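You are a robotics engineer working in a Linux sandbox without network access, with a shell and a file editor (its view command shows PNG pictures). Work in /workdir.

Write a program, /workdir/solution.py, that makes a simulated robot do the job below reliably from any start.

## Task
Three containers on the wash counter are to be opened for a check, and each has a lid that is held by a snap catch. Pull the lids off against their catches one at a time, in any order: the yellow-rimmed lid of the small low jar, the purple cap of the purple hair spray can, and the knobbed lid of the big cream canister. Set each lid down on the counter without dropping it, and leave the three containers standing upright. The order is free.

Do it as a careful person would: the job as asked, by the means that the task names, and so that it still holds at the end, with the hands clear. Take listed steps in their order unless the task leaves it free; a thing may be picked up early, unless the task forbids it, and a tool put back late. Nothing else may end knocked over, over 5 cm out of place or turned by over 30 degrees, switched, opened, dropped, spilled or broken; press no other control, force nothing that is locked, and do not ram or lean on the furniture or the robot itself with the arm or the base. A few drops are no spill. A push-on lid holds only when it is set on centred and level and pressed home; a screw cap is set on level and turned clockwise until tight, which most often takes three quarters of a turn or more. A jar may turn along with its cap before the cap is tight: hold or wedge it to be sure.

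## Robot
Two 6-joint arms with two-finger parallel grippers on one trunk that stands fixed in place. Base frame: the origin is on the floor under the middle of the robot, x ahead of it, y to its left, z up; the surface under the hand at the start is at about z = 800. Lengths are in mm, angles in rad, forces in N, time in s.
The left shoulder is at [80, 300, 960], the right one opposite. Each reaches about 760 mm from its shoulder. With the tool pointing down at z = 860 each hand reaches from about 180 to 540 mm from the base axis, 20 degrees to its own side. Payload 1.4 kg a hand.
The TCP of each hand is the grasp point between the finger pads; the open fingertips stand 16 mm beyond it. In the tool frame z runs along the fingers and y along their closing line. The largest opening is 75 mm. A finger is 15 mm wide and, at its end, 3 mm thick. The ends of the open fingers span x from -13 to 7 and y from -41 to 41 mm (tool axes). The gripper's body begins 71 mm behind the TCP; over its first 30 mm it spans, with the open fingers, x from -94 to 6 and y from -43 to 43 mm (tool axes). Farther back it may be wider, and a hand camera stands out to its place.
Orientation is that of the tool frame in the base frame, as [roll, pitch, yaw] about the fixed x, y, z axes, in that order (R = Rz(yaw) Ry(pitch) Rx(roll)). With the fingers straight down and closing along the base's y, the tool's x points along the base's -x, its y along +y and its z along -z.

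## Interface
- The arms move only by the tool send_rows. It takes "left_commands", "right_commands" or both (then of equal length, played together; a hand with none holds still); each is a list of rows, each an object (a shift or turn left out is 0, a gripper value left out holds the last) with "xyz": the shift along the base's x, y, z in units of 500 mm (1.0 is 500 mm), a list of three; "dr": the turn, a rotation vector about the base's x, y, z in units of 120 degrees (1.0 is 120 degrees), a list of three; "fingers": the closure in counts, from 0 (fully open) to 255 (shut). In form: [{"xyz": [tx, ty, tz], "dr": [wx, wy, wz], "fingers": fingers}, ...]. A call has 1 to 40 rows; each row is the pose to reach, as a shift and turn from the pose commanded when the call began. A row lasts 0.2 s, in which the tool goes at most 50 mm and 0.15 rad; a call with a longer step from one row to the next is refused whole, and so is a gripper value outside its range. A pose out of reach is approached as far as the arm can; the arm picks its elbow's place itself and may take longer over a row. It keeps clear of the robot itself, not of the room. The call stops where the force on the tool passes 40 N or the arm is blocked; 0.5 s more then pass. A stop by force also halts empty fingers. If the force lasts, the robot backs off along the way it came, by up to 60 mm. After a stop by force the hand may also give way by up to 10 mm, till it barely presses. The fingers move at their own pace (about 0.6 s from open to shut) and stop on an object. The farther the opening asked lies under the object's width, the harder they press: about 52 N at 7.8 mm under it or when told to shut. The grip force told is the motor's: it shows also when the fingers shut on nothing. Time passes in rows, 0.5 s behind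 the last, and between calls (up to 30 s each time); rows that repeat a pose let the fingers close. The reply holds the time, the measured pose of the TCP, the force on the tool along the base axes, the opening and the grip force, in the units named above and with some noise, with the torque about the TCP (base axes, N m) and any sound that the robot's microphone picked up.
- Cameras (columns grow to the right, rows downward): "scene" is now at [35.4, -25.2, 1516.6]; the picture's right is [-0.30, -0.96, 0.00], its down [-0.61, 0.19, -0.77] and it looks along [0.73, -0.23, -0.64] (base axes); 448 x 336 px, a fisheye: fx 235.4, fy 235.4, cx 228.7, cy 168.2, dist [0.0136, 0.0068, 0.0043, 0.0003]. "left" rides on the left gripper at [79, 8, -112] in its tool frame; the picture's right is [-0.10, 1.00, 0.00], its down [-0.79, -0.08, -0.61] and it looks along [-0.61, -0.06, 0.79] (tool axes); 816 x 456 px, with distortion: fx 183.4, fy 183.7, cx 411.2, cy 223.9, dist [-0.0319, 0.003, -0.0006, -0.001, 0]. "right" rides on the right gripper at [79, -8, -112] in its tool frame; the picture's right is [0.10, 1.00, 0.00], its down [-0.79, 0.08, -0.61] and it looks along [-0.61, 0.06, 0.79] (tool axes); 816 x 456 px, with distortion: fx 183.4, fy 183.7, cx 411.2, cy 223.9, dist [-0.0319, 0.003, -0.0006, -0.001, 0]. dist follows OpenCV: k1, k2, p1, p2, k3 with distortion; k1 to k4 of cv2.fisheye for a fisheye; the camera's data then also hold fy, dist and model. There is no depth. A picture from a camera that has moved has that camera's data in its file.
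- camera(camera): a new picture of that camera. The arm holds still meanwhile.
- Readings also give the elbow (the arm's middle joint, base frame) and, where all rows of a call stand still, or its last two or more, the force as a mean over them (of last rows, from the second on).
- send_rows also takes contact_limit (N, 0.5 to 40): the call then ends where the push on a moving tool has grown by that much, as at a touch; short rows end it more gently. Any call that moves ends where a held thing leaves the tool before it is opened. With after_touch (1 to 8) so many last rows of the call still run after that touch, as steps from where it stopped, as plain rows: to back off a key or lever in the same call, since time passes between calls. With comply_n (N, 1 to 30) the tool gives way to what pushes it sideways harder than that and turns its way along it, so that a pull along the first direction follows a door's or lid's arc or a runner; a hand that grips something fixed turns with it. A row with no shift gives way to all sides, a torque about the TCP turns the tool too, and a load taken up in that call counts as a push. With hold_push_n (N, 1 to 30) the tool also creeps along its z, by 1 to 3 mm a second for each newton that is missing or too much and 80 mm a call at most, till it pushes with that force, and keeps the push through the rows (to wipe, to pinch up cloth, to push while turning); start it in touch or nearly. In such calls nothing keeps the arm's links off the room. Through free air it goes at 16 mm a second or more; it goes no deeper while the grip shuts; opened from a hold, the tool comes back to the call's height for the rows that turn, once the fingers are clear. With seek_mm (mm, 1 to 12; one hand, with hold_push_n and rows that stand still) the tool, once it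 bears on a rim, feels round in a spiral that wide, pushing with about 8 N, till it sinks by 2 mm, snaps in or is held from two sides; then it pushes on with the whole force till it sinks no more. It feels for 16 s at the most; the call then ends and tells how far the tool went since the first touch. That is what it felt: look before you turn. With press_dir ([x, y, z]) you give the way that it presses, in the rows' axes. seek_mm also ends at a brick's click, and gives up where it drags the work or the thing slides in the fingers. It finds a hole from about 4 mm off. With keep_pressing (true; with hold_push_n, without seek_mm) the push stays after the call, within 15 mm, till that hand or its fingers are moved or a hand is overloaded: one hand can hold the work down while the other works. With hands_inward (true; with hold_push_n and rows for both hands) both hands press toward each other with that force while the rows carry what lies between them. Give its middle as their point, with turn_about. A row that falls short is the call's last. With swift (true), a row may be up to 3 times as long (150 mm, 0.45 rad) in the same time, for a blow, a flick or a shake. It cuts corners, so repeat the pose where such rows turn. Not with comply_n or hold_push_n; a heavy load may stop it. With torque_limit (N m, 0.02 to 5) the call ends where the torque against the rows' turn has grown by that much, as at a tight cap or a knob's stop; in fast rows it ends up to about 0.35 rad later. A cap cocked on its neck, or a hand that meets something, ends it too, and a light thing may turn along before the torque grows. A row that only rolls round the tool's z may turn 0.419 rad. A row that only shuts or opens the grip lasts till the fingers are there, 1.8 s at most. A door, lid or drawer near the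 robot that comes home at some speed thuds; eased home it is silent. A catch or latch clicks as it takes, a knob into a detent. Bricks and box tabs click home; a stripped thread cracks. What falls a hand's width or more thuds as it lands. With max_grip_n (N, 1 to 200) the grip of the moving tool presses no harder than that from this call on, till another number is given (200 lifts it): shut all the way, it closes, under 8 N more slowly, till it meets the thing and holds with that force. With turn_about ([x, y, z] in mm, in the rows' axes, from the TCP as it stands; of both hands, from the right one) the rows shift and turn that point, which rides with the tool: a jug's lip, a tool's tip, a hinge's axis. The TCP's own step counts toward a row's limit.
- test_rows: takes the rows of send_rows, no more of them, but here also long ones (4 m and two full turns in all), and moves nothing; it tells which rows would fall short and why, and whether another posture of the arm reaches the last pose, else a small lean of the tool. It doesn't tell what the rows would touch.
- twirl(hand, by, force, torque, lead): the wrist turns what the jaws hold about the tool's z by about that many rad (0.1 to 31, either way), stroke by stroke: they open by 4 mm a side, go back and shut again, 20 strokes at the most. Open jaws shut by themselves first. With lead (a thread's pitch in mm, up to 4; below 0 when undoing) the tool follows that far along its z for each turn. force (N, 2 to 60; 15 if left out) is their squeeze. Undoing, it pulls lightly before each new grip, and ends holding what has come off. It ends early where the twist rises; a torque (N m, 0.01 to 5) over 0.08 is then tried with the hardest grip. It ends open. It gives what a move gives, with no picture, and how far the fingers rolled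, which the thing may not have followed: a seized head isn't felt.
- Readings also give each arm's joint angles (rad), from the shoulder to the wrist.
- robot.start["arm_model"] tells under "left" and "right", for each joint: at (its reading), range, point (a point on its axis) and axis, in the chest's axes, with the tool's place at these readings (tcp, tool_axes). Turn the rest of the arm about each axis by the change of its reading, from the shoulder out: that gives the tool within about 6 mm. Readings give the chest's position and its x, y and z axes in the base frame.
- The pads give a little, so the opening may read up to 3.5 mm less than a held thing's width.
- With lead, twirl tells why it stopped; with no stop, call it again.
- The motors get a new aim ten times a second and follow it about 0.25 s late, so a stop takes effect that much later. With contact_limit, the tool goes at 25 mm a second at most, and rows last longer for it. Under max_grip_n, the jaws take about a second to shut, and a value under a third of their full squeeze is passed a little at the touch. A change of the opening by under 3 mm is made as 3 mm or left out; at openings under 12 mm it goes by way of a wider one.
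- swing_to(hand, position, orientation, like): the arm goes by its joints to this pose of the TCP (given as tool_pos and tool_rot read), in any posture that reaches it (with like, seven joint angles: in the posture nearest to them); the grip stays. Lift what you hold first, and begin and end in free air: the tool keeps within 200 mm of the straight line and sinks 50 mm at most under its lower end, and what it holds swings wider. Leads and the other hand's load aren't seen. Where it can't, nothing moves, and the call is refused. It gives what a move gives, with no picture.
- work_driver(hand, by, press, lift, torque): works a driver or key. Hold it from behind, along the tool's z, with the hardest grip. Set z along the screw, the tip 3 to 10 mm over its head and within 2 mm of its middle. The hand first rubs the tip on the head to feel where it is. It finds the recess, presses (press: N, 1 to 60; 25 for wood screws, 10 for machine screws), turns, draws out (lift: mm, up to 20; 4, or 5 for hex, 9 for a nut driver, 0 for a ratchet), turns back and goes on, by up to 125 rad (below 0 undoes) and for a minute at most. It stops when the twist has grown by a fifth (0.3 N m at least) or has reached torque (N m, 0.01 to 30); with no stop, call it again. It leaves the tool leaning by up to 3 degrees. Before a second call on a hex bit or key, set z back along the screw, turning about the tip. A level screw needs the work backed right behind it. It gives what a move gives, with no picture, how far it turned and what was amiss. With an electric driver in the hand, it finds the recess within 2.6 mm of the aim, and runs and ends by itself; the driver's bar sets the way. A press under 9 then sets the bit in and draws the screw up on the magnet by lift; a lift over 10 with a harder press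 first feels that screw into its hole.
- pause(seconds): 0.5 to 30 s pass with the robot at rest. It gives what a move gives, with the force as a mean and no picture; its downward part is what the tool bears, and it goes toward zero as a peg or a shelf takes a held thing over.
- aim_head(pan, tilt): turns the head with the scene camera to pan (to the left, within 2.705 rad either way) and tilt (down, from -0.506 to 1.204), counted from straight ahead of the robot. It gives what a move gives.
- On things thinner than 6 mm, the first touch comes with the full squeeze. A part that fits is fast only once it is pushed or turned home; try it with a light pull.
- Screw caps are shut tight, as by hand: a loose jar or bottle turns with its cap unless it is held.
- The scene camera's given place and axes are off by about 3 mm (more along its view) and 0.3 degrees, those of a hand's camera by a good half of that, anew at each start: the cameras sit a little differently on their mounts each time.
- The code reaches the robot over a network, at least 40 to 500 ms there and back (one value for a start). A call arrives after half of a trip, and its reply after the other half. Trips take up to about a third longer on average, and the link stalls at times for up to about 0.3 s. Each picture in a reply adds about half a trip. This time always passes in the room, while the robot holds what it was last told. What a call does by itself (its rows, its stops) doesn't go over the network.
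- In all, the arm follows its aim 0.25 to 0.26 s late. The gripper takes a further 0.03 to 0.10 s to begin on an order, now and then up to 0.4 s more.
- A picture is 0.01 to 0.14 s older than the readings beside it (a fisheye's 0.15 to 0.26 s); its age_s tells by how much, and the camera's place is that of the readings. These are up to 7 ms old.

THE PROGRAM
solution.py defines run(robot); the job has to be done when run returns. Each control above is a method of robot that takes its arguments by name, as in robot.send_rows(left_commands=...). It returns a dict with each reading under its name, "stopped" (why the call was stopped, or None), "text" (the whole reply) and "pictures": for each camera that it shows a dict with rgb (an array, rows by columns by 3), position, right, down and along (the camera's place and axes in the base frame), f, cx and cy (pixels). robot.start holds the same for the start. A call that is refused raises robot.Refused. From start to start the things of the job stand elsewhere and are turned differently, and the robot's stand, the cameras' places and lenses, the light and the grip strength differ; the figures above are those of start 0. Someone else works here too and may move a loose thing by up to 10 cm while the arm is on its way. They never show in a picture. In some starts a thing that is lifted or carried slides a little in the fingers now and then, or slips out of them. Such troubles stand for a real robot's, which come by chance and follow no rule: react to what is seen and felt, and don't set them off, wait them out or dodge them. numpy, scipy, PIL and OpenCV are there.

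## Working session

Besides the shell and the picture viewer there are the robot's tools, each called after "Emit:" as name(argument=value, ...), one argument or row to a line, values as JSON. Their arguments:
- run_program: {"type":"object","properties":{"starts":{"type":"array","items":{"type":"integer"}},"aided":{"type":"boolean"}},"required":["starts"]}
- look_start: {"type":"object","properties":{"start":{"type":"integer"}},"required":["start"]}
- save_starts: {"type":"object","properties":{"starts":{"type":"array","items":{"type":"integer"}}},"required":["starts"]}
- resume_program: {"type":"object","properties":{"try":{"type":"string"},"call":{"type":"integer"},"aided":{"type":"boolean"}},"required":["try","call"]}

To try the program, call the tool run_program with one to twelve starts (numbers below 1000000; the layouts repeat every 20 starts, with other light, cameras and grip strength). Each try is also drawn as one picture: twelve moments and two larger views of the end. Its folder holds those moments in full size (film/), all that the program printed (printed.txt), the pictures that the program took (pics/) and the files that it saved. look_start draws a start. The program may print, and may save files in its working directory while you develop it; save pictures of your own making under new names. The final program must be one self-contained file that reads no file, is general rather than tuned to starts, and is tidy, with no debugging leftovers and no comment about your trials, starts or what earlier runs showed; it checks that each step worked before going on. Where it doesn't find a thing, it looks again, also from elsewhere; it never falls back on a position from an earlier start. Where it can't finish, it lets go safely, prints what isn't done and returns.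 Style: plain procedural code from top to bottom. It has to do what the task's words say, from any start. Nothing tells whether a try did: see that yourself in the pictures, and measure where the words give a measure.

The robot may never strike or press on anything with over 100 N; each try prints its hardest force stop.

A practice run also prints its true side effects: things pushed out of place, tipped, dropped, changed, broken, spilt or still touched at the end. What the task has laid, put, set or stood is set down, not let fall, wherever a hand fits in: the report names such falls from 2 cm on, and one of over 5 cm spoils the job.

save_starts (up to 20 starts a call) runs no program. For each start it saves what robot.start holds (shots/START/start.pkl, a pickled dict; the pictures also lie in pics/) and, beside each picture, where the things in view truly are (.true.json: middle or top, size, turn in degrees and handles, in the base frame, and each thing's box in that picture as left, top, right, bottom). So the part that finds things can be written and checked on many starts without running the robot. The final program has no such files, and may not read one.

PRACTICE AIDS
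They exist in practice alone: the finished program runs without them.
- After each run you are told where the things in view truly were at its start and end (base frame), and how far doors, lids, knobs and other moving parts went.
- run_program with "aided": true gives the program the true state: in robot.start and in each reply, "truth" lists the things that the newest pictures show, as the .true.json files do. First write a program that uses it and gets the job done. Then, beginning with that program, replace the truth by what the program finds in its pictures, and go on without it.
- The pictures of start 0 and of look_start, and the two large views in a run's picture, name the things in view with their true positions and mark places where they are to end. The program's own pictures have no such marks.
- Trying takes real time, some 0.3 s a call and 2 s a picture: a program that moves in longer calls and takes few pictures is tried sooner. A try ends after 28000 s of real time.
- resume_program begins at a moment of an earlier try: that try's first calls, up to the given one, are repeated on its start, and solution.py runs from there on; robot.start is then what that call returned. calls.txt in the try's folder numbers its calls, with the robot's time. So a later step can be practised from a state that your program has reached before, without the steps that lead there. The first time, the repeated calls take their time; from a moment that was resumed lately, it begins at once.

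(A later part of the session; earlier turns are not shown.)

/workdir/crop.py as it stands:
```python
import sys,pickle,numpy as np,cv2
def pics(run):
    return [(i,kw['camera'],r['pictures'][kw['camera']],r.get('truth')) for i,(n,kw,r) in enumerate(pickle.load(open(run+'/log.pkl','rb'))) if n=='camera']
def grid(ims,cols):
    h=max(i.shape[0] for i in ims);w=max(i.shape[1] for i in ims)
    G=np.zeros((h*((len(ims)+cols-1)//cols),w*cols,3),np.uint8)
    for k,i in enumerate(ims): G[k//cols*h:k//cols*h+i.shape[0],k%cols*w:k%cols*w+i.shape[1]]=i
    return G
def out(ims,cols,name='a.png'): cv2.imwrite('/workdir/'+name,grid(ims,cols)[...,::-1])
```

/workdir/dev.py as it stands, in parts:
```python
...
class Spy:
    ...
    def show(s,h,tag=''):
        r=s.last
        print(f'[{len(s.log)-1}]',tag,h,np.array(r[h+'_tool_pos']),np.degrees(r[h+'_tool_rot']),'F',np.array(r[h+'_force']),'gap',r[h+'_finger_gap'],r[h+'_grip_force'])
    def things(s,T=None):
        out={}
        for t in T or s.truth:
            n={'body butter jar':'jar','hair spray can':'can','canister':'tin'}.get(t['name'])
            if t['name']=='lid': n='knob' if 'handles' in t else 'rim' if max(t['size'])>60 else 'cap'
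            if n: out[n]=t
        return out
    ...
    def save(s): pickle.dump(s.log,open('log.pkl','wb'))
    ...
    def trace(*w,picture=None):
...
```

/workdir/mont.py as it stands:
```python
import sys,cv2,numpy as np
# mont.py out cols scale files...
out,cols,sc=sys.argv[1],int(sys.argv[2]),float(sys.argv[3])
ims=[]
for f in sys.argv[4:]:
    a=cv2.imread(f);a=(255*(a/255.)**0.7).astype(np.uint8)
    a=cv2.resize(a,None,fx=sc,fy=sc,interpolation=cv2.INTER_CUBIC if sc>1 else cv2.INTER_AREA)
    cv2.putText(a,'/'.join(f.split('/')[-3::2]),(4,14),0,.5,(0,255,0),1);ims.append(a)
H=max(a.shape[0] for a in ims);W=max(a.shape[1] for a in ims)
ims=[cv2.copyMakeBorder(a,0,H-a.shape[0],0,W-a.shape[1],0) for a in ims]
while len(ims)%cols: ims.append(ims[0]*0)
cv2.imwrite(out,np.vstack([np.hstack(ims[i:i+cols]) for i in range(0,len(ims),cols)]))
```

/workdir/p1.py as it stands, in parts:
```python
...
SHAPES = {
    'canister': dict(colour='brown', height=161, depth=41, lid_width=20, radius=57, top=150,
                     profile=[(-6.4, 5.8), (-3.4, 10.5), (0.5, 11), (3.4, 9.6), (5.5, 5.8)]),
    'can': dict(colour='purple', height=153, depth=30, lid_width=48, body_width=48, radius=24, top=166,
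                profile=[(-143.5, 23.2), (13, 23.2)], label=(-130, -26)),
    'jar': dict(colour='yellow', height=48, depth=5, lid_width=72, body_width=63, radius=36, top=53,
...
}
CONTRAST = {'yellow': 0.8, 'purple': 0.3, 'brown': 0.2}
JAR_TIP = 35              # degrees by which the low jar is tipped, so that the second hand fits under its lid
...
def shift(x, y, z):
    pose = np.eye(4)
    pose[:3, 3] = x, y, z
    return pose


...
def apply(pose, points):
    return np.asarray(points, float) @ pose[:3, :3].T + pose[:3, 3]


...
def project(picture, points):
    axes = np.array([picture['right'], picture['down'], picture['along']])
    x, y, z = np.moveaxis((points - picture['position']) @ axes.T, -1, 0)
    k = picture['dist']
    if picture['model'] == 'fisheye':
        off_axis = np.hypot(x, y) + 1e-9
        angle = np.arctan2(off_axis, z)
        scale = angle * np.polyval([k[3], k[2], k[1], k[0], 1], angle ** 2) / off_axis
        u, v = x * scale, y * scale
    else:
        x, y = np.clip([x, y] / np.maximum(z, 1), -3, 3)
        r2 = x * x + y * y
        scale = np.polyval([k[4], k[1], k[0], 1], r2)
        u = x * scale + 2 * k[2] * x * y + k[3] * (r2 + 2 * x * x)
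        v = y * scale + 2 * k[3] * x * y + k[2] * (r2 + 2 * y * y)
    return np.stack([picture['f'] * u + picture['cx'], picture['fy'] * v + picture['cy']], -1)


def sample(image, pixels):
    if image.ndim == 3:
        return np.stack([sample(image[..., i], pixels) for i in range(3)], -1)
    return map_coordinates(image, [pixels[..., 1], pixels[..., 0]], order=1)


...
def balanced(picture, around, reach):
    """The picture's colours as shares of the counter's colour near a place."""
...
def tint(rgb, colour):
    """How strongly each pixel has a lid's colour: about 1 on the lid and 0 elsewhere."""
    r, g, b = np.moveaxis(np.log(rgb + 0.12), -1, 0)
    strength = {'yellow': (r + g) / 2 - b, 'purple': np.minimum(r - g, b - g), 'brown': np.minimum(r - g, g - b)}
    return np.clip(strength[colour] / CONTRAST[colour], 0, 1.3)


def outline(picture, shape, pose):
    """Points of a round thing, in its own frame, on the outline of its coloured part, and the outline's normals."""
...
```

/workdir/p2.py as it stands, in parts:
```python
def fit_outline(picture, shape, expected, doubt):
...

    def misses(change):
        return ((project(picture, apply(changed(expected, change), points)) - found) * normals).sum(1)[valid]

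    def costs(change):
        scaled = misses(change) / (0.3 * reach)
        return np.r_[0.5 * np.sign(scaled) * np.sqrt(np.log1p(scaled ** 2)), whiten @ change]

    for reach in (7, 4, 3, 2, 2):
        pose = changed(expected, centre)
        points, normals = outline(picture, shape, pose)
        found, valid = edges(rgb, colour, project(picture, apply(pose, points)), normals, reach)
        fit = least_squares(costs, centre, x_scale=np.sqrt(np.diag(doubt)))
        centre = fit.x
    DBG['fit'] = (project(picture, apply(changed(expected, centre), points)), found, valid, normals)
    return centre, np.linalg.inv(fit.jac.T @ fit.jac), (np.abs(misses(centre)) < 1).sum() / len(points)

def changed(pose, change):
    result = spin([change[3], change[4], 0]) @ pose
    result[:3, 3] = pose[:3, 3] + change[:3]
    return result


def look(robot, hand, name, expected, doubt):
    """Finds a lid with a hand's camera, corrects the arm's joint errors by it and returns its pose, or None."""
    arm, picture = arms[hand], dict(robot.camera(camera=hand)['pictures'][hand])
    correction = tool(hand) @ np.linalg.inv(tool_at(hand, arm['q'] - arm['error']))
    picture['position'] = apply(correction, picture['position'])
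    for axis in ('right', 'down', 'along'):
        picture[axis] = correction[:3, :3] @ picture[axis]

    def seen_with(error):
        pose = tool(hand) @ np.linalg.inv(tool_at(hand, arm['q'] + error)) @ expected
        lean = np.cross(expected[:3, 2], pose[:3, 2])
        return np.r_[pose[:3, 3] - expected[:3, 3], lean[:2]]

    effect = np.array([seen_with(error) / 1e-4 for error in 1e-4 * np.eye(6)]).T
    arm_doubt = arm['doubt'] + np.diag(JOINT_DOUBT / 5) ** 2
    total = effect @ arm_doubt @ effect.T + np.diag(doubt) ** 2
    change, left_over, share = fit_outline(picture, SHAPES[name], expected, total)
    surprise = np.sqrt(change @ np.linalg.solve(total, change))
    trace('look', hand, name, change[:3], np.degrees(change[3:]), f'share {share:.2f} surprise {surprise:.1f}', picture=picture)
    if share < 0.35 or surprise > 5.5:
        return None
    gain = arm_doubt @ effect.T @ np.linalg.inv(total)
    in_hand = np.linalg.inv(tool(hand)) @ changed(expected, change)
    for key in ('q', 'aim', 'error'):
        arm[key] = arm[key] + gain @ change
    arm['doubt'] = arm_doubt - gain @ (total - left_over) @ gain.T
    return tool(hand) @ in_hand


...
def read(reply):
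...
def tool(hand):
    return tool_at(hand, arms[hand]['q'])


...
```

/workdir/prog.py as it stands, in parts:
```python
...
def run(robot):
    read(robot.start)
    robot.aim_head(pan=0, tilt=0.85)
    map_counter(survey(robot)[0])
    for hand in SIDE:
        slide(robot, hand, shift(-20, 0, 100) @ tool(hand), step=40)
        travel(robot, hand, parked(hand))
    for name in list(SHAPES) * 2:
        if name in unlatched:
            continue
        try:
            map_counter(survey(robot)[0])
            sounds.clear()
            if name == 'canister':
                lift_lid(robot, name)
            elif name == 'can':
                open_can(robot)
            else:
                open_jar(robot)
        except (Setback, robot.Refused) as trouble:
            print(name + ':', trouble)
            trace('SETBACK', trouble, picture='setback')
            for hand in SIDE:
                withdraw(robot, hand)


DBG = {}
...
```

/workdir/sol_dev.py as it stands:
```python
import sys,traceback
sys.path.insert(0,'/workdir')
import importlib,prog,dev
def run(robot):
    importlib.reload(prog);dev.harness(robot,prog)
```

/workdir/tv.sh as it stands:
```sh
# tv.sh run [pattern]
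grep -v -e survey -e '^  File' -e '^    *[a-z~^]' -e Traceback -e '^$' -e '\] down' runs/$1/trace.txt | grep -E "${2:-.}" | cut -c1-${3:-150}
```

Emit:
run_program(
  starts=[2,13,1,17],
  aided=true,
)

```text
start 2: the program ran to its end; ended at 235 s after 170 calls; force stops 0; side effects: none; picture: runs/016_start2/film.png
truly, at the start (base frame, mm): body butter jar middle [400.0, -100.0, 825.0], turned -90.0 degrees; hair spray can middle [483.0, 157.0, 877.0], turned -46.0 degrees; canister middle [507.0, -242.0, 869.0], turned -91.0 degrees; lid middle [483.0, 157.0, 944.0], turned -46.0 degrees; lid middle [504.0, -240.0, 945.0], turned -91.0 degrees; lid middle [400.0, -100.0, 848.0], turned -90.0 degrees; top left vanity drawer middle [500.0, 360.0, 678.0], slid to 0.0 (shut 0.0, open 465.0); hairbrush middle [626.0, 513.0, 820.0], turned -42.0 degrees; second left vanity drawer middle [500.0, 360.0, 547.0], slid to 0.0 (shut 0.0, open 465.0); top right vanity drawer middle [500.0, -554.0, 678.0], slid to 0.0 (shut 0.0, open 465.0); towel middle [647.0, -115.0, 841.0], its own corners [[541.0, 67.0, 806.0], [534.0, -292.0, 814.0], [756.0, -295.0, 834.0], [756.0, 70.0, 832.0]], 45% lying open
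truly, at the end (base frame, mm): body butter jar middle [401.0, -90.0, 825.0], turned -93.0 degrees; hair spray can middle [487.0, 158.0, 877.0], turned -46.0 degrees; canister middle [498.0, -239.0, 869.0], turned -91.0 degrees; lid middle [495.0, -238.0, 945.0], turned -91.0 degrees; lid middle [403.0, 185.0, 821.0], turned 18.0 degrees; top left vanity drawer middle [500.0, 360.0, 678.0], slid to 0.0 (shut 0.0, open 465.0); hairbrush middle [626.0, 513.0, 820.0], turned -42.0 degrees; top right vanity drawer middle [500.0, -554.0, 678.0], slid to 0.0 (shut 0.0, open 465.0)
truly, parts that move: top left vanity drawer slides from 0 (shut) to 465 (open) mm: 0 at the start, 0 to 0 on the way, 0 at the end; second left vanity drawer slides from 0 (shut) to 465 (open) mm: 0 at the start, 0 to 0 on the way, 0 at the end; top right vanity drawer slides from 0 (shut) to 465 (open) mm: 0 at the start, 0 to 0 on the way, 0 at the end; pop-up plug slides from 0 (shut) to 11 (open) mm: -0 at the start, -0 to -0 on the way, -0 at the end
canister: the right fingers closed to 0 mm instead of 20 mm
canister: the right fingers closed to 0 mm instead of 20 mm

start 13: the program ran to its end; ended at 228 s after 164 calls; force stops 0; side effects: none; picture: runs/016_start13/film.png
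truly, at the start (base frame, mm): body butter jar middle [500.0, -50.0, 825.0], turned -90.0 degrees; hair spray can middle [526.0, 202.0, 877.0], turned -59.0 degrees; canister middle [607.0, -192.0, 869.0], turned -91.0 degrees; lid middle [526.0, 202.0, 944.0], turned -59.0 degrees; lid middle [604.0, -190.0, 945.0], turned -91.0 degrees; lid middle [500.0, -50.0, 848.0], turned -90.0 degrees; top left vanity drawer middle [600.0, 410.0, 678.0], slid to 0.0 (shut 0.0, open 465.0); top right vanity drawer middle [600.0, -504.0, 678.0], slid to 0.0 (shut 0.0, open 465.0); second left vanity drawer middle [600.0, 410.0, 547.0], slid to 0.0 (shut 0.0, open 465.0); towel middle [747.0, -65.0, 841.0], its own corners [[641.0, 117.0, 806.0], [634.0, -242.0, 814.0], [856.0, -245.0, 834.0], [856.0, 120.0, 832.0]], 45% lying open; hairbrush middle [726.0, 563.0, 820.0], turned -42.0 degrees; second right vanity drawer middle [600.0, -504.0, 547.0], slid to 0.0 (shut 0.0, open 465.0)
truly, at the end (base frame, mm): body butter jar middle [502.0, -44.0, 825.0], turned -90.0 degrees; hair spray can middle [520.0, 201.0, 877.0], turned -59.0 degrees; canister middle [608.0, -193.0, 869.0], turned -89.0 degrees; lid middle [441.0, 338.0, 821.0], turned 27.0 degrees; lid middle [544.0, -315.0, 822.0], turned -100.0 degrees; lid middle [508.0, 64.0, 805.0], turned -64.0 degrees
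truly, parts that move: top left vanity drawer slides from 0 (shut) to 465 (open) mm: 0 at the start, 0 to 0 on the way, 0 at the end; top right vanity drawer slides from 0 (shut) to 465 (open) mm: 0 at the start, 0 to 0 on the way, 0 at the end; second left vanity drawer slides from 0 (shut) to 465 (open) mm: 0 at the start, 0 to 0 on the way, 0 at the end; second right vanity drawer slides from 0 (shut) to 465 (open) mm: 0 at the start, 0 to 0 on the way, 0 at the end; pop-up plug slides from 0 (shut) to 11 (open) mm: -0 at the start, -0 to -0 on the way, -0 at the end

start 1: the program ran to its end; ended at 141 s after 107 calls; force stops 0; side effects: none; picture: runs/016_start1/film.png
truly, at the start (base frame, mm): body butter jar middle [550.0, -150.0, 825.0], turned -90.0 degrees; hair spray can middle [601.0, 91.0, 877.0], turned 62.0 degrees; canister middle [657.0, -292.0, 869.0], turned -91.0 degrees; lid middle [550.0, -150.0, 848.0], turned -90.0 degrees; lid middle [654.0, -290.0, 945.0], turned -91.0 degrees; lid middle [601.0, 91.0, 944.0], turned 62.0 degrees; top left vanity drawer middle [650.0, 310.0, 678.0], slid to 0.0 (shut 0.0, open 465.0); hairbrush middle [776.0, 463.0, 820.0], turned -42.0 degrees; second left vanity drawer middle [650.0, 310.0, 547.0], slid to 0.0 (shut 0.0, open 465.0); towel middle [797.0, -165.0, 841.0], its own corners [[691.0, 17.0, 806.0], [684.0, -342.0, 814.0], [906.0, -345.0, 834.0], [906.0, 20.0, 832.0]], 45% lying open; top right vanity drawer middle [650.0, -604.0, 678.0], slid to 0.0 (shut 0.0, open 465.0)
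truly, at the end (base frame, mm): body butter jar middle [550.0, -150.0, 825.0], turned -90.0 degrees; hair spray can middle [602.0, 93.0, 877.0], turned 63.0 degrees; canister middle [655.0, -291.0, 869.0], turned -91.0 degrees; lid middle [595.0, -414.0, 822.0], turned -103.0 degrees; lid middle [550.0, -150.0, 848.0], turned -90.0 degrees; lid middle [513.0, -40.0, 821.0], turned 1.0 degrees
truly, parts that move: top left vanity drawer slides from 0 (shut) to 465 (open) mm: 0 at the start, 0 to 0 on the way, 0 at the end; second left vanity drawer slides from 0 (shut) to 465 (open) mm: 0 at the start, 0 to 0 on the way, 0 at the end; top right vanity drawer slides from 0 (shut) to 465 (open) mm: 0 at the start, 0 to 0 on the way, 0 at the end; pop-up plug slides from 0 (shut) to 11 (open) mm: -0 at the start, -0 to -0 on the way, -0 at the end; second right vanity drawer slides from 0 (shut) to 465 (open) mm: 0 at the start, 0 to 0 on the way, 0 at the end
jar: the hands do not fit round the jar
jar: the hands do not fit round the jar

start 17: the program ran to its end; ended at 295 s after 175 calls; force stops 0; side effects: none; picture: runs/016_start17/film.png
truly, at the start (base frame, mm): body butter jar middle [500.0, 0.0, 825.0], turned -90.0 degrees; hair spray can middle [551.0, 224.0, 877.0], turned 102.0 degrees; canister middle [607.0, -142.0, 869.0], turned -91.0 degrees; lid middle [551.0, 224.0, 944.0], turned 102.0 degrees; lid middle [604.0, -140.0, 945.0], turned -91.0 degrees; lid middle [500.0, 0.0, 848.0], turned -90.0 degrees; top right vanity drawer middle [600.0, -454.0, 678.0], slid to 0.0 (shut 0.0, open 465.0); top left vanity drawer middle [600.0, 460.0, 678.0], slid to 0.0 (shut 0.0, open 465.0); second right vanity drawer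 middle [600.0, -454.0, 547.0], slid to 0.0 (shut 0.0, open 465.0); second left vanity drawer middle [600.0, 460.0, 547.0], slid to 0.0 (shut 0.0, open 465.0)
truly, at the end (base frame, mm): body butter jar middle [505.0, 11.0, 825.0], turned -90.0 degrees; hair spray can middle [548.0, 238.0, 877.0], turned 100.0 degrees; canister middle [607.0, -141.0, 869.0], turned -92.0 degrees; lid middle [446.0, -316.0, 821.0], turned -2.0 degrees; lid middle [465.0, -142.0, 822.0], turned -89.0 degrees; lid middle [510.0, 115.0, 805.0], turned -94.0 degrees; top left vanity drawer middle [600.0, 460.0, 678.0], slid to 0.0 (shut 0.0, open 465.0)
truly, parts that move: top right vanity drawer slides from 0 (shut) to 465 (open) mm: 0 at the start, 0 to 0 on the way, 0 at the end; top left vanity drawer slides from 0 (shut) to 465 (open) mm: 0 at the start, 0 to 0 on the way, 0 at the end; second right vanity drawer slides from 0 (shut) to 465 (open) mm: 0 at the start, 0 to 0 on the way, 0 at the end; second left vanity drawer slides from 0 (shut) to 465 (open) mm: 0 at the start, 0 to 0 on the way, 0 at the end; pop-up plug slides from 0 (shut) to 11 (open) mm: -0 at the start, -0 to -0 on the way, -0 at the end
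canister: the right fingers closed to 0 mm instead of 20 mm
```

```bash
cd /workdir; for s in 2 17 13 1; do echo == $s; ./tv.sh 016_start$s 'canister|tin|knob|SETB|take right 0' | cut -c1-130; done; python3 mont.py a.png 6 0.8 $(for s in 2 17 13; do grep 'look right canister' runs/016_start$s/trace.txt | sed -E "s/^\[([0-9]+)\].*/\1/" | while read n; do printf "runs/016_start$s/fit_%03d.png " $n; done; done)
```

```text
== 2
[10] look right canister [10.1  5.4  8.9] [-1.9 -2.3] share 0.86 surprise 1.4 
[13] look right canister [0.  0.3 0.7] [-1.7 -0.3] share 0.86 surprise 0.9 
[21] take right 0.0  ~ tin [501, -241, 870] 3° knob [497, -240, 945] 3°
[22] SETBACK the right fingers closed to 0 mm instead of 20 mm  ~ tin [501, -241, 870] 3° knob [497, -240, 945] 3°
[155] look right canister [-1.5 -0.4  0.3] [-0.6  0. ] share 0.85 surprise 0.5 
[158] look right canister [-0.6  0.2  0. ] [-0.2  0.1] share 0.85 surprise 0.2 
[165] take right 0.0  ~ tin [497, -239, 869] 2° knob [495, -238, 945] 2°
[166] SETBACK the right fingers closed to 0 mm instead of 20 mm  ~ tin [497, -239, 869] 2° knob [495, -238, 945] 2°
== 17
[10] look right canister [10.8  3.6 10.9] [-0.8 -2.5] share 0.88 surprise 1.2 
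[12] look right canister [-0.3  0.6  0.7] [-0.6 -0.1] share 0.85 surprise 0.4 
[17] take right 0.0  ~ tin [605, -142, 869] 2° knob [602, -141, 945] 2°
[18] SETBACK the right fingers closed to 0 mm instead of 20 mm  ~ tin [605, -142, 869] 2° knob [602, -141, 945] 2°
[148] look right canister [ 1.8  1.7 -1.7] [-0.3  0.1] share 0.86 surprise 0.6 
[150] look right canister [ 0.1 -0.1  0.2] [-0.4 -0.1] share 0.86 surprise 0.3 
[153] take right 20.0  ~ tin [605, -141, 869] 2° knob [603, -140, 945] 2°
[155] pull 1 rise 0.1  ~ tin [605, -141, 869] 2° knob [603, -140, 945] 2°
[157] pull 2 rise 0.6  ~ tin [605, -141, 869] 2° knob [603, -140, 945] 2°
[159] pull 3 rise 3.8  ~ tin [607, -141, 869] 2° knob [606, -138, 947] 3°
[161] off  ~ tin [607, -141, 869] 2° knob [599, -140, 1003] 2°
[171] landed  ~ tin [607, -141, 869] 2° knob [465, -142, 823] 1°
== 13
[10] look right canister [-0.7  6.3 -3.3] [-0.6  0.3] share 0.84 surprise 0.6 
[12] look right canister [ 2.2 -1.5  0.5] [-0.4 -0.1] share 0.85 surprise 0.5 
[19] take right 19.8  ~ tin [610, -192, 870] 3° knob [607, -188, 945] 3°
[21] off  ~ tin [608, -193, 869] 2° knob [605, -188, 1003] 3°
[31] landed  ~ tin [608, -193, 869] 2° knob [545, -316, 825] 3°
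== 1
[10] look right canister [1.9 4.9 8.9] [-0.6 -1.2] share 0.85 surprise 0.7 
[12] look right canister [-0.1 -1.4 -1.2] [0.2 0.2] share 0.86 surprise 0.3 
[18] take right 19.5  ~ tin [657, -291, 869] 2° knob [655, -288, 944] 2°
[20] off  ~ tin [655, -291, 869] 2° knob [651, -288, 1003] 2°
[30] landed  ~ tin [655, -291, 869] 2° knob [596, -415, 824] 2°
[105] SETBACK the hands do not fit round the jar  ~ can [602, 93, 877] 0° cap [513, -40, 821] 0°
[107] SETBACK the hands do not fit round the jar  ~ can [602, 93, 877] 0° cap [513, -40, 821] 0°
```

View /workdir/a.png

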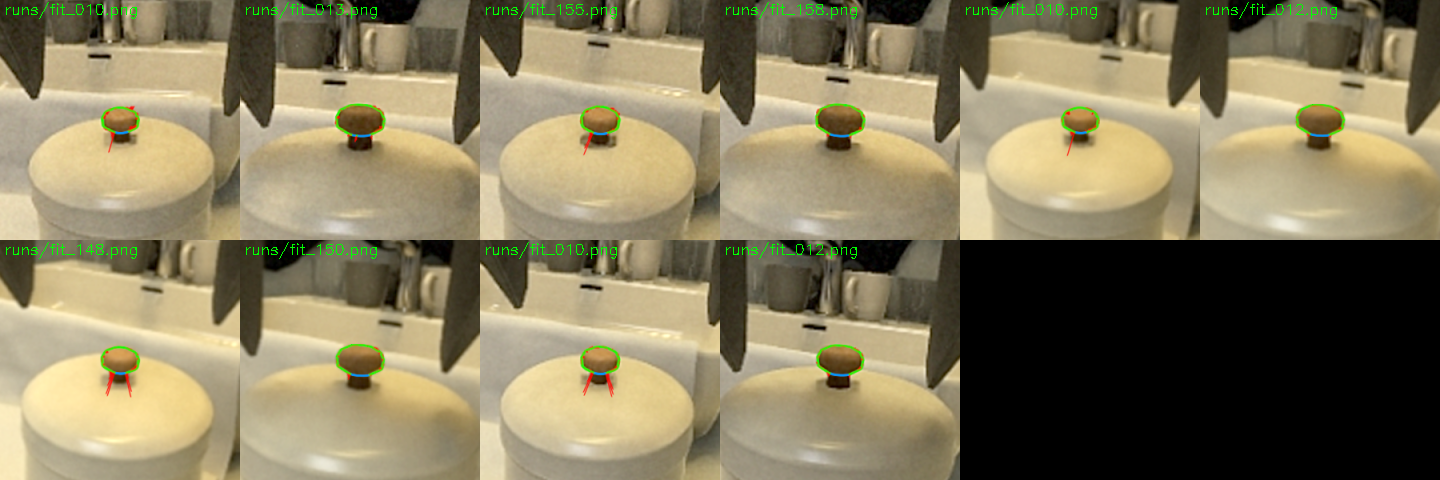

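```bash
cd /workdir; grep 'survey canister' runs/016_start2/trace.txt | sed -n '2,3p;12,14p'; python3 jl.py runs/016_start2 11 20 right; sed -n 12,22p runs/016_start2/calls.txt | tr '\n' ';'; cat > solution.py <<'E'
import sys
sys.path.insert(0,'/workdir')
import importlib,prog,dev
import numpy as np
def run(robot):
    spy=dev.Spy(robot)
    spy.camera(camera='right');spy.tr('tin','knob')
    for f in (150,175,200,255):
        r=spy.send_rows(right_commands=[{'fingers':f}]*3);spy.camera(camera='right');spy.show('right');spy.tr('tin','knob')
    spy.save()
E
```

```text
[7] survey canister [ 504.5 -242.5] 0.68 
[9] survey canister [ 504.7 -243.3] 0.27 
[152] survey canister [ 499.3 -242.7] 0.7 
[154] survey canister [316.8   3.2] 0.14 
 11 dcmd    42   159     0  -197   -62    -5 | moved    33   165    -3  -196   -39    -9 | lag     9     8   -12    -6    -9    -3
 12 dcmd     5     0     0    -8    -2     7 | moved     7     2    -4    -8    -4     1 | lag     7     5    -8    -6    -7     2
 14 dcmd     8   112   -65   -39   -29   -18 | moved    12   100   -58   -44   -34   -12 | lag     3    17   -15    -1    -1    -4
 15 dcmd    -1     7    -7     8     9     1 | moved    -1     9   -10     1     4    -2 | lag     4    15   -12     6     4    -2
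 16 dcmd     0    -0     0     8     2     6 | moved    -0     2    -4     5     1     0 | lag     4    14    -8     8     4     4
 17 dcmd     0     0    -0     7     1     2 | moved     0     1    -2     3    -2     1 | lag     4    13    -6    13     7     5
 18 dcmd    -0     0     0     7     3     1 | moved     1     0    -3     6     3     2 | lag     3    13    -4    13     7     4
 19 dcmd    -1     0    -0     5     1    -1 | moved    -0    -0     1    -1     0    -2 | lag     2    14    -5    19     8     5
 20 dcmd     0     0     0     0     0     0 | moved    -0    -0    -6   -22    -1     2 | lag     2    14     1    41     9     3
12 17.4 s send_rows;13 17.5 s camera;14 19.1 s send_rows;15 20.2 s send_rows;16 21.2 s send_rows;17 22.3 s send_rows;18 23.5 s send_rows;19 24.5 s send_rows;20 26.4 s send_rows;21 26.6 s camera;22 26.8 s camera;
```

Emit:
resume_program(
  try="016_start2",
  call=19,
  aided=true,
)

```text
start 2: the program ran to its end; ended at 32 s after 9 calls; force stops 0; side effects: canister/cap is still touched; picture: runs/017_start2/film.png
truly, at the start (base frame, mm): body butter jar middle [400.0, -100.0, 825.0], turned -90.0 degrees; hair spray can middle [483.0, 157.0, 877.0], turned -46.0 degrees; canister middle [507.0, -242.0, 869.0], turned -91.0 degrees; lid middle [483.0, 157.0, 944.0], turned -46.0 degrees; lid middle [504.0, -240.0, 945.0], turned -91.0 degrees; lid middle [400.0, -100.0, 848.0], turned -90.0 degrees; top left vanity drawer middle [500.0, 360.0, 678.0], slid to 0.0 (shut 0.0, open 465.0); hairbrush middle [626.0, 513.0, 820.0], turned -42.0 degrees; second left vanity drawer middle [500.0, 360.0, 547.0], slid to 0.0 (shut 0.0, open 465.0); top right vanity drawer middle [500.0, -554.0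, 678.0], slid to 0.0 (shut 0.0, open 465.0); towel middle [647.0, -115.0, 841.0], its own corners [[541.0, 67.0, 806.0], [534.0, -292.0, 814.0], [756.0, -295.0, 834.0], [756.0, 70.0, 832.0]], 45% lying open
truly, at the end (base frame, mm): body butter jar middle [400.0, -100.0, 825.0], turned -90.0 degrees; hair spray can middle [483.0, 157.0, 877.0], turned -46.0 degrees; canister middle [504.0, -242.0, 869.0], turned -92.0 degrees; lid middle [501.0, -241.0, 945.0], turned -92.0 degrees; lid middle [400.0, -100.0, 848.0], turned -90.0 degrees; towel middle [647.0, -115.0, 841.0], its own corners [[541.0, 67.0, 806.0], [531.0, -292.0, 814.0], [756.0, -295.0, 834.0], [756.0, 70.0, 832.0]], 45% lying open; lid middle [483.0, 157.0, 944.0], turned -46.0 degrees; cleaning cloth middle [735.0, -482.0, 815.0], its own corners [[678.0, -474.0, 822.0], [762.0, -496.0, 834.0], [796.0, -413.0, 804.0], [715.0, -407.0, 813.0]], 41% lying open; top left vanity drawer middle [500.0, 360.0, 678.0], slid to 0.0 (shut 0.0, open 465.0); hairbrush middle [626.0, 513.0, 820.0], turned -42.0 degrees; pop-up plug middle [890.0, -100.0, 839.0], slid to -0.0 (shut 0.0, open 11.0); top right vanity drawer middle [500.0, -554.0, 678.0], slid to 0.0 (shut 0.0, open 465.0)
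truly, parts that move: top left vanity drawer slides from 0 (shut) to 465 (open) mm: 0 at the start, 0 to 0 on the way, 0 at the end; second left vanity drawer slides from 0 (shut) to 465 (open) mm: 0 at the start, 0 to 0 on the way, 0 at the end; top right vanity drawer slides from 0 (shut) to 465 (open) mm: 0 at the start, 0 to 0 on the way, 0 at the end; pop-up plug slides from 0 (shut) to 11 (open) mm: -0 at the start, -0 to -0 on the way, -0 at the end
      truth tin [ 507. -242.  869.] 2° knob [ 505. -240.  945.] 2°
[3]  right [ 514.2 -237.7  975.9] [-173.7   48.1 -165.7] F [-0.1  0.   0.6] gap 30.6 0.8
      truth tin [ 507. -240.  869.] 2° knob [ 505. -238.  945.] 2°
[5]  right [ 512.9 -238.2  975.6] [-173.7   47.5 -165.7] F [-3.4 -0.5  0.9] gap 23.6 0.0
      truth tin [ 506. -242.  869.] 2° knob [ 504. -242.  945.] 2°
[7]  right [ 514.  -236.9  976.8] [-174.1   48.  -165.9] F [-1.3  0.  -0.2] gap 14.8 2.3
      truth tin [ 506. -242.  870.] 2° knob [ 503. -241.  945.] 2°
[9]  right [ 515.8 -236.3  978.6] [-174.1   48.6 -165.7] F [ 0.7 -0.5  2.6] gap 0.0 45.8
      truth tin [ 504. -242.  869.] 2° knob [ 501. -241.  945.] 2°
```

```bash
cd /workdir; cp sol_dev.py solution.py; python3 - <<'E'
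import crop,cv2,numpy as np
P=crop.pics('runs/017_start2')
crop.out([cv2.resize(np.clip(p['rgb'][::-1,::-1][140:300,300:500]*1.3,0,255).astype(np.uint8),None,fx=2.2,fy=2.2,interpolation=cv2.INTER_CUBIC) for i,c,p,t in P][:6],3)
E
```

```text
(no output)
```

View /workdir/a.png

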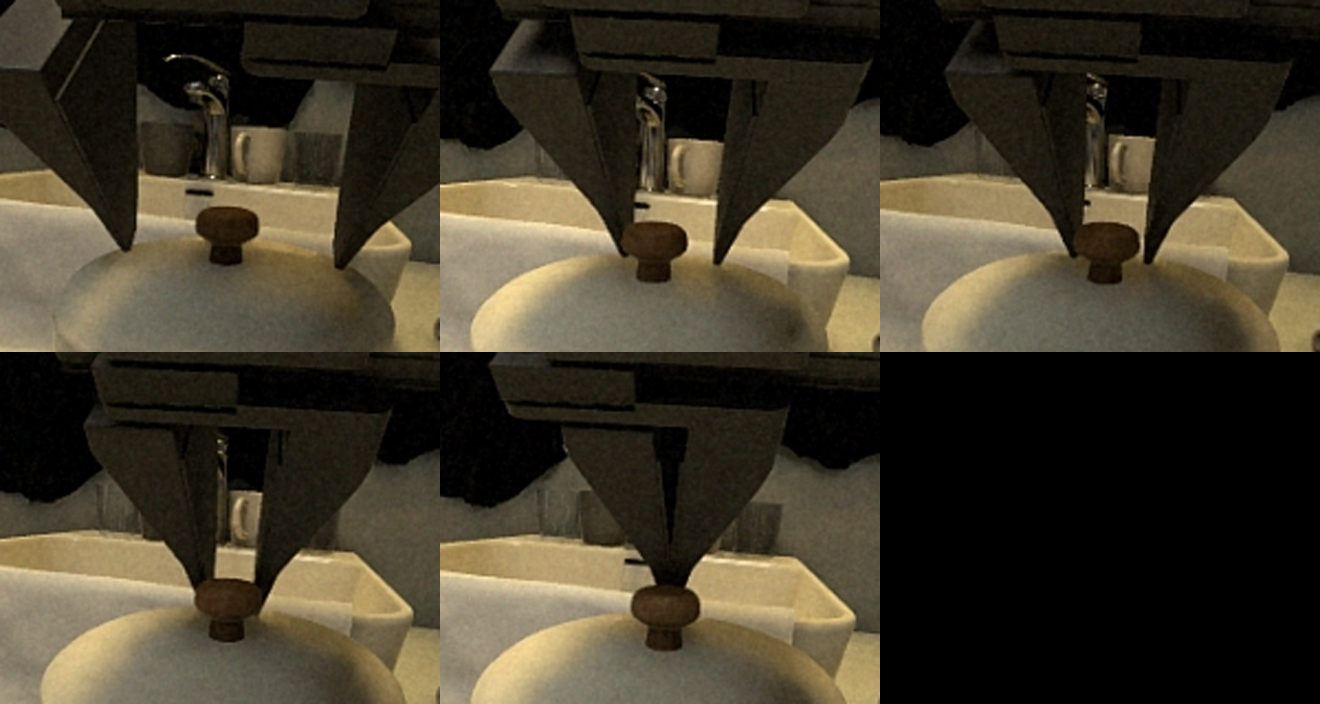

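```bash
cd /workdir; python3 - <<'E'
import json,glob,pickle,re,numpy as np,cv2,crop,prog
T=json.load(open('shots/2/pics/000_scene.true.json'))['things']
for t in T:
    if t['name']=='canister' or 'handles' in t and t['name']=='lid': print({k:v for k,v in t.items() if k!='box'})
D=[]
for f in sorted(glob.glob('runs/01[3-6]*/trace.txt')):
    run=f[:-10];L=None
    for l in open(f):
        m=re.match(r'\[(\d+)\] look (\w+) canister',l)
        if m:
            L=L or pickle.load(open(run+'/log.pkl','rb'));i=int(m[1]);r=L[i][2]
            k=[t for t in r['truth'] if t['name']=='lid' and 'handles' in t][0]
            D.append((run,i,r['pictures'][m[2]],k))
pickle.dump(D,open('knob.pkl','wb'));print(len(D))
ims=[]
for j in (0,1,4,5,12,13):
    p=D[j][2];ims.append(cv2.resize(np.clip(p['rgb'][::-1,::-1][150:330,300:500]*1.3,0,255).astype(np.uint8),None,fx=2.3,fy=2.3,interpolation=cv2.INTER_CUBIC))
crop.out(ims,3)
E
```

```text
{'name': 'canister', 'centre': [507.0, -242.0, 869.0], 'size': [106.0, 106.0, 135.0], 'yaw': -91.0, 'tilt': 2, 'foot_top_z': [799.0, 940.0]}
{'name': 'lid', 'centre': [504.0, -240.0, 945.0], 'size': [112.0, 112.0, 44.0], 'yaw': -91.0, 'tilt': 2, 'foot_top_z': [920.0, 970.0], 'handles': [[504.0, -240.0, 962.0]]}
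16
```

View /workdir/a.png

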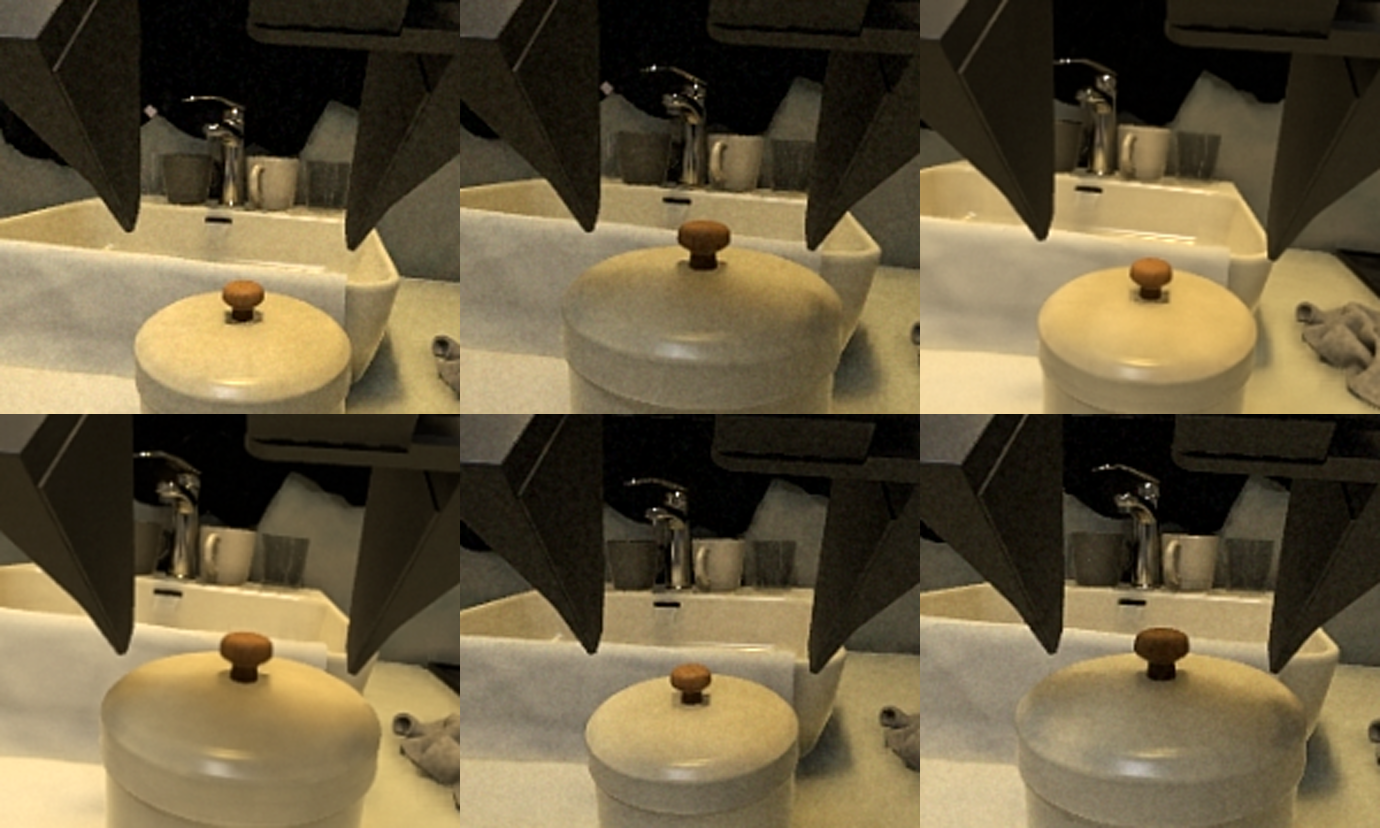

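```bash
cd /workdir; python3 - <<'E'
s=open('p2.py').read()
old=s[:s.index("    def misses(change):")]
new='''def best_change(picture, shape, expected, doubt, contrast, widths):
    """Searches round an expected pose for the change that gives the most contrast across a thing's outline.

    A change is a shift along x, y, z and a lean about x, y; `doubt` is its covariance.
    """
    points, normals = outline(picture, shape, expected)
    spokes = points @ expected[:3, :3].T
    random = np.random.default_rng(0)
    centre, spread = np.zeros(5), 2 * doubt
    for count, width in zip((3000, 800, 800, 800), widths):
        trials = random.multivariate_normal(centre, spread, count)
        swung = np.cross(np.c_[trials[:, 3:], np.zeros(count)][:, None], spokes)
        pixels = project(picture, expected[:3, 3] + trials[:, None, :3] + spokes + swung)
        score = contrast(pixels - width * normals, pixels + width * normals).mean(1)
        best = trials[np.argsort(0.004 * (trials @ np.linalg.inv(doubt) * trials).sum(1) - score)[:15]]
        centre, spread = best.mean(0), np.cov(best.T) + doubt / 60
    DBG['score'] = score.max()
    return centre


def range_by_lid(picture, expected, change, left_over):
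    """Corrects the distance of the canister's small knob by the outline of the wide lid under it."""
    rgb = np.log(balanced(picture, expected[:2, 3], 90) + 0.05)
    knob = changed(expected, change)
    ray = np.r_[knob[:3, 3] - picture['position'], 0, 0]
    ray /= np.linalg.norm(ray)

    def contrast(inside, outside):
        step = sample(rgb, inside) - sample(rgb, outside)
        return np.tanh(4 * np.abs(step[..., 1]) + 8 * np.abs(step[..., 0] - step[..., 2]))

    doubt = np.diag([0.5, 0.5, 0.5, 0.06, 0.06]) ** 2 + 12 ** 2 * np.outer(ray, ray)
    farther = best_change(picture, CANISTER_LID, knob, doubt, contrast, (2.5, 2, 1.5, 1.5))
    DBG['lid'] = farther
    gain = left_over @ ray / (ray @ left_over @ ray + 1)
    return change + gain * (farther @ ray), left_over - np.outer(gain, ray @ left_over)


def fit_outline(picture, shape, expected, doubt):
    """Fits a lid's coloured part to a hand camera's picture.

    Returns the change from the expected pose, its covariance and the share of the outline that was found.
    """
    rgb = balanced(picture, expected[:2, 3], 90)
    colour = tint(rgb, shape['colour'])
    whiten = np.linalg.inv(np.linalg.cholesky(doubt))

    def contrast(inside, outside):
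        return sample(colour, inside) - sample(colour, outside)

'''
s=s.replace(old,new)
s=s.replace("    for reach in (7, 4, 3, 2, 2):","    centre = best_change(picture, shape, expected, doubt, contrast, (5, 4, 3, 3))\n    for reach in (7, 4, 3, 2, 2):")
s=s.replace("    surprise = np.sqrt(change","    if name == 'canister':\n        change, left_over = range_by_lid(picture, expected, change, left_over)\n    surprise = np.sqrt(change")
open('p2.py','w').write(s)
s=open('p1.py').read()
s=s.replace("CONTRAST = {","CANISTER_LID = dict(profile=[(-38.5, 56), (-24, 56), (-17, 42), (-13, 22), (-12, 6)])\nCONTRAST = {")
s=s.replace("height=161, depth=41","height=161.5, depth=39")
open('p1.py','w').write(s)
E
cat p1.py p2.py p3.py > prog.py
cat > cal_lid.py <<'E'
import prog,pickle,sys,numpy as np,cv2,crop
from prog import *
np.set_printoptions(precision=1,suppress=True,linewidth=170)
D=pickle.load(open('knob.pkl','rb'));F=[]
for run,i,pic,k in D:
    exp=shift(*k['handles'][0]);c,cov,sh=fit_outline(pic,SHAPES['canister'],exp,np.diag([15,15,15,.03,.03])**2);F.append((exp,c,cov))
def go(prof,draw=False):
    prog.CANISTER_LID=dict(profile=prof);S=[];R=[];ims=[]
    for (run,i,pic,k),(exp,c,cov) in zip(D,F):
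        range_by_lid(pic,exp,c,cov);S.append(DBG['score']);f=DBG['lid'];kn=changed(exp,c);ray=kn[:3,3]-pic['position'];R.append(f[:3]@ray/np.linalg.norm(ray))
        if draw:
            po=changed(kn,f);px=project(pic,apply(po,outline(pic,prog.CANISTER_LID,po)[0]));m=px.mean(0)
            M=np.array([[-1.8,0,150+1.8*m[0]],[0,-1.8,110+1.8*m[1]]]);im=np.clip(cv2.warpAffine(pic['rgb'],M,(300,210),flags=cv2.INTER_CUBIC)*1.3,0,255).astype(np.uint8)
            for p in px[::2]: cv2.circle(im,tuple(np.int32((M@[*p,1])*16)),10,(255,0,0),-1,cv2.LINE_AA,4)
            ims.append(im)
    if draw: crop.out(ims,4)
    print(prof,round(np.mean(S),3),np.array(R),flush=True)
for prof in eval(sys.argv[1]): go(prof,True)
E
python3 cal_lid.py "[[(-38.5,56),(z,56),(-12+(z+12)*a,42),(-12+(z+12)*a*.3,22),(-12,6)] for z,a in((-21,.5),(-27,.5),(-24,.3),(-24,.7),(-24,.5))]"
```

```text
[(-38.5, 56), (-21, 56), (-16.5, 42), (-13.35, 22), (-12, 6)] 0.847 [-1.7 -3.1 -1.3 -2.7  1.3 -0.5  0.7 -1.6 -2.6 -3.4 -1.8 -3.5  1.5 -0.4  1.1 -1. ]
[(-38.5, 56), (-27, 56), (-19.5, 42), (-14.25, 22), (-12, 6)] 0.811 [-2.1 -4.8 -2.3 -5.1 -3.1 -2.5 -0.1 -3.5 -2.4 -3.9 -2.5 -4.9  0.8 -0.9  0.5 -3.4]
[(-38.5, 56), (-24, 56), (-15.6, 42), (-13.08, 22), (-12, 6)] 0.842 [-1.5 -3.8 -2.  -3.8  0.6 -1.5 -0.3 -2.9 -3.1 -4.5 -2.4 -4.3  1.2 -1.5  0.6 -2.1]
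[(-38.5, 56), (-24, 56), (-20.4, 42), (-14.52, 22), (-12, 6)] 0.843 [-1.7 -4.3 -1.7 -3.6  1.6 -1.2  0.6 -2.  -1.9 -4.1 -1.9 -4.2  1.4 -1.3  1.5 -2.2]
[(-38.5, 56), (-24, 56), (-18.0, 42), (-13.8, 22), (-12, 6)] 0.843 [-1.5 -4.2 -1.8 -3.7  1.6 -1.5  0.6 -2.6 -2.  -4.3 -1.9 -4.4  1.5 -1.4  1.1 -2.3]
```

View /workdir/a.png

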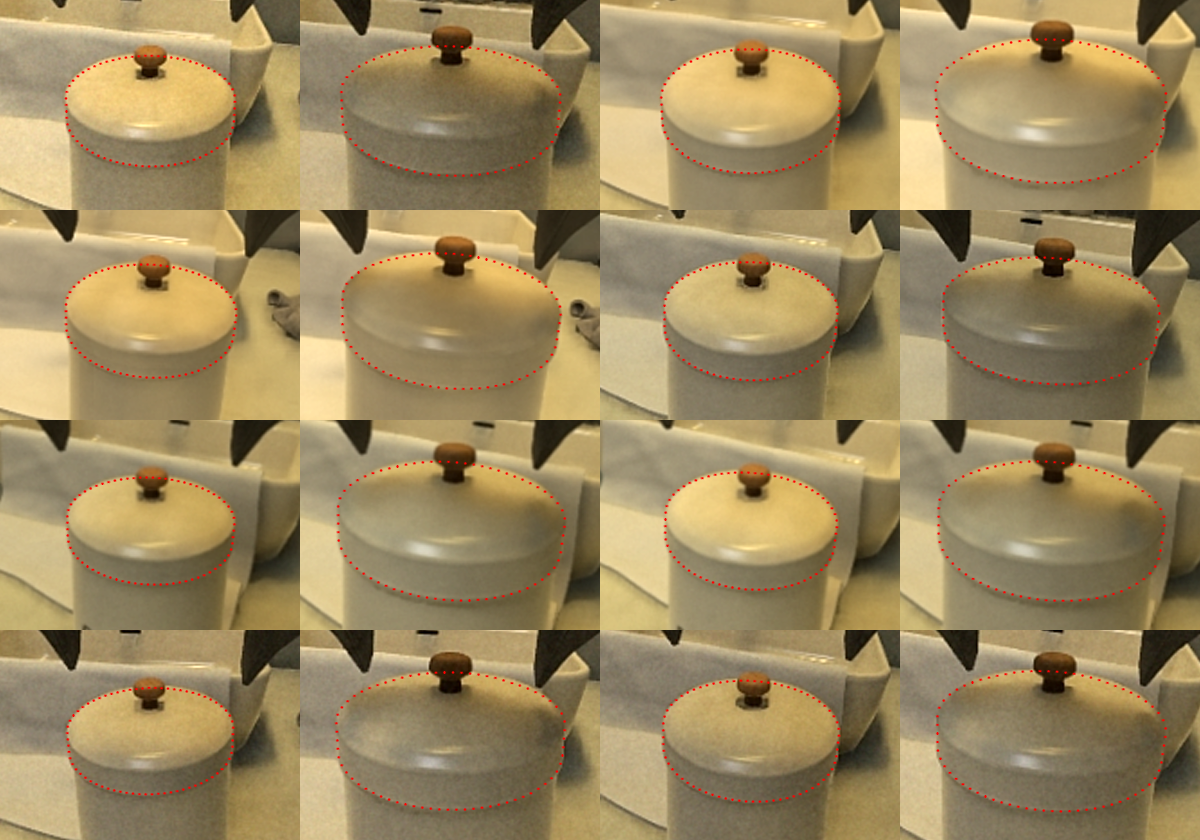

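```bash
cd /workdir; sed -i 's/CANISTER_LID = .*/CANISTER_LID = dict(profile=[(-38.5, 56), (-22.5, 56), (-17, 42), (-13.5, 22), (-12, 6)])/' p1.py; cat p1.py p2.py p3.py > prog.py; cat > solution.py <<'E'
import sys
sys.path.insert(0,'/workdir')
import importlib,prog,dev
import numpy as np
def run(robot):
    importlib.reload(prog);P=prog
    spy=dev.Spy(robot);P.read(robot.start)
    def see():
        pic=spy.camera(camera='right')['pictures']['right'];T=P.tool('right')
        exp=P.shift(*P.apply(T,(-3,0,5)));c,cov,sh=P.fit_outline(pic,P.SHAPES['canister'],exp,np.diag([8,8,8,.05,.05])**2)
        P.range_by_lid(pic,exp,c,cov);k=P.changed(exp,c)
        return P.apply(np.linalg.inv(T),k[:3,3]),P.apply(np.linalg.inv(T),k[:3,3]+P.DBG['lid'][:3])
    T=P.tool('right');way=np.cross(T[:3,1],[0,0,1.]);way/=np.linalg.norm(way)
    for k in range(8):
        d=(-4*way+[0,0,4*(k==0)])/500
        P.read(spy.send_rows(right_commands=[{'xyz':list(d+[0,0,.03]),'fingers':100}]*2+[{'xyz':list(d+[0,0,.015])},{'xyz':list(d)},{'xyz':list(d)}]))
        a=see();b=spy.things()['knob']['centre']
        r=P.read(spy.send_rows(right_commands=[{'fingers':255}]*4));c=see()
        print(k,*a,'gap',r['right_finger_gap'],c[1],np.subtract(spy.things()['knob']['centre'],b))
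        P.read(spy.send_rows(right_commands=[{'fingers':100}]*3))
    spy.save()
E
```

```text
(no output)
```

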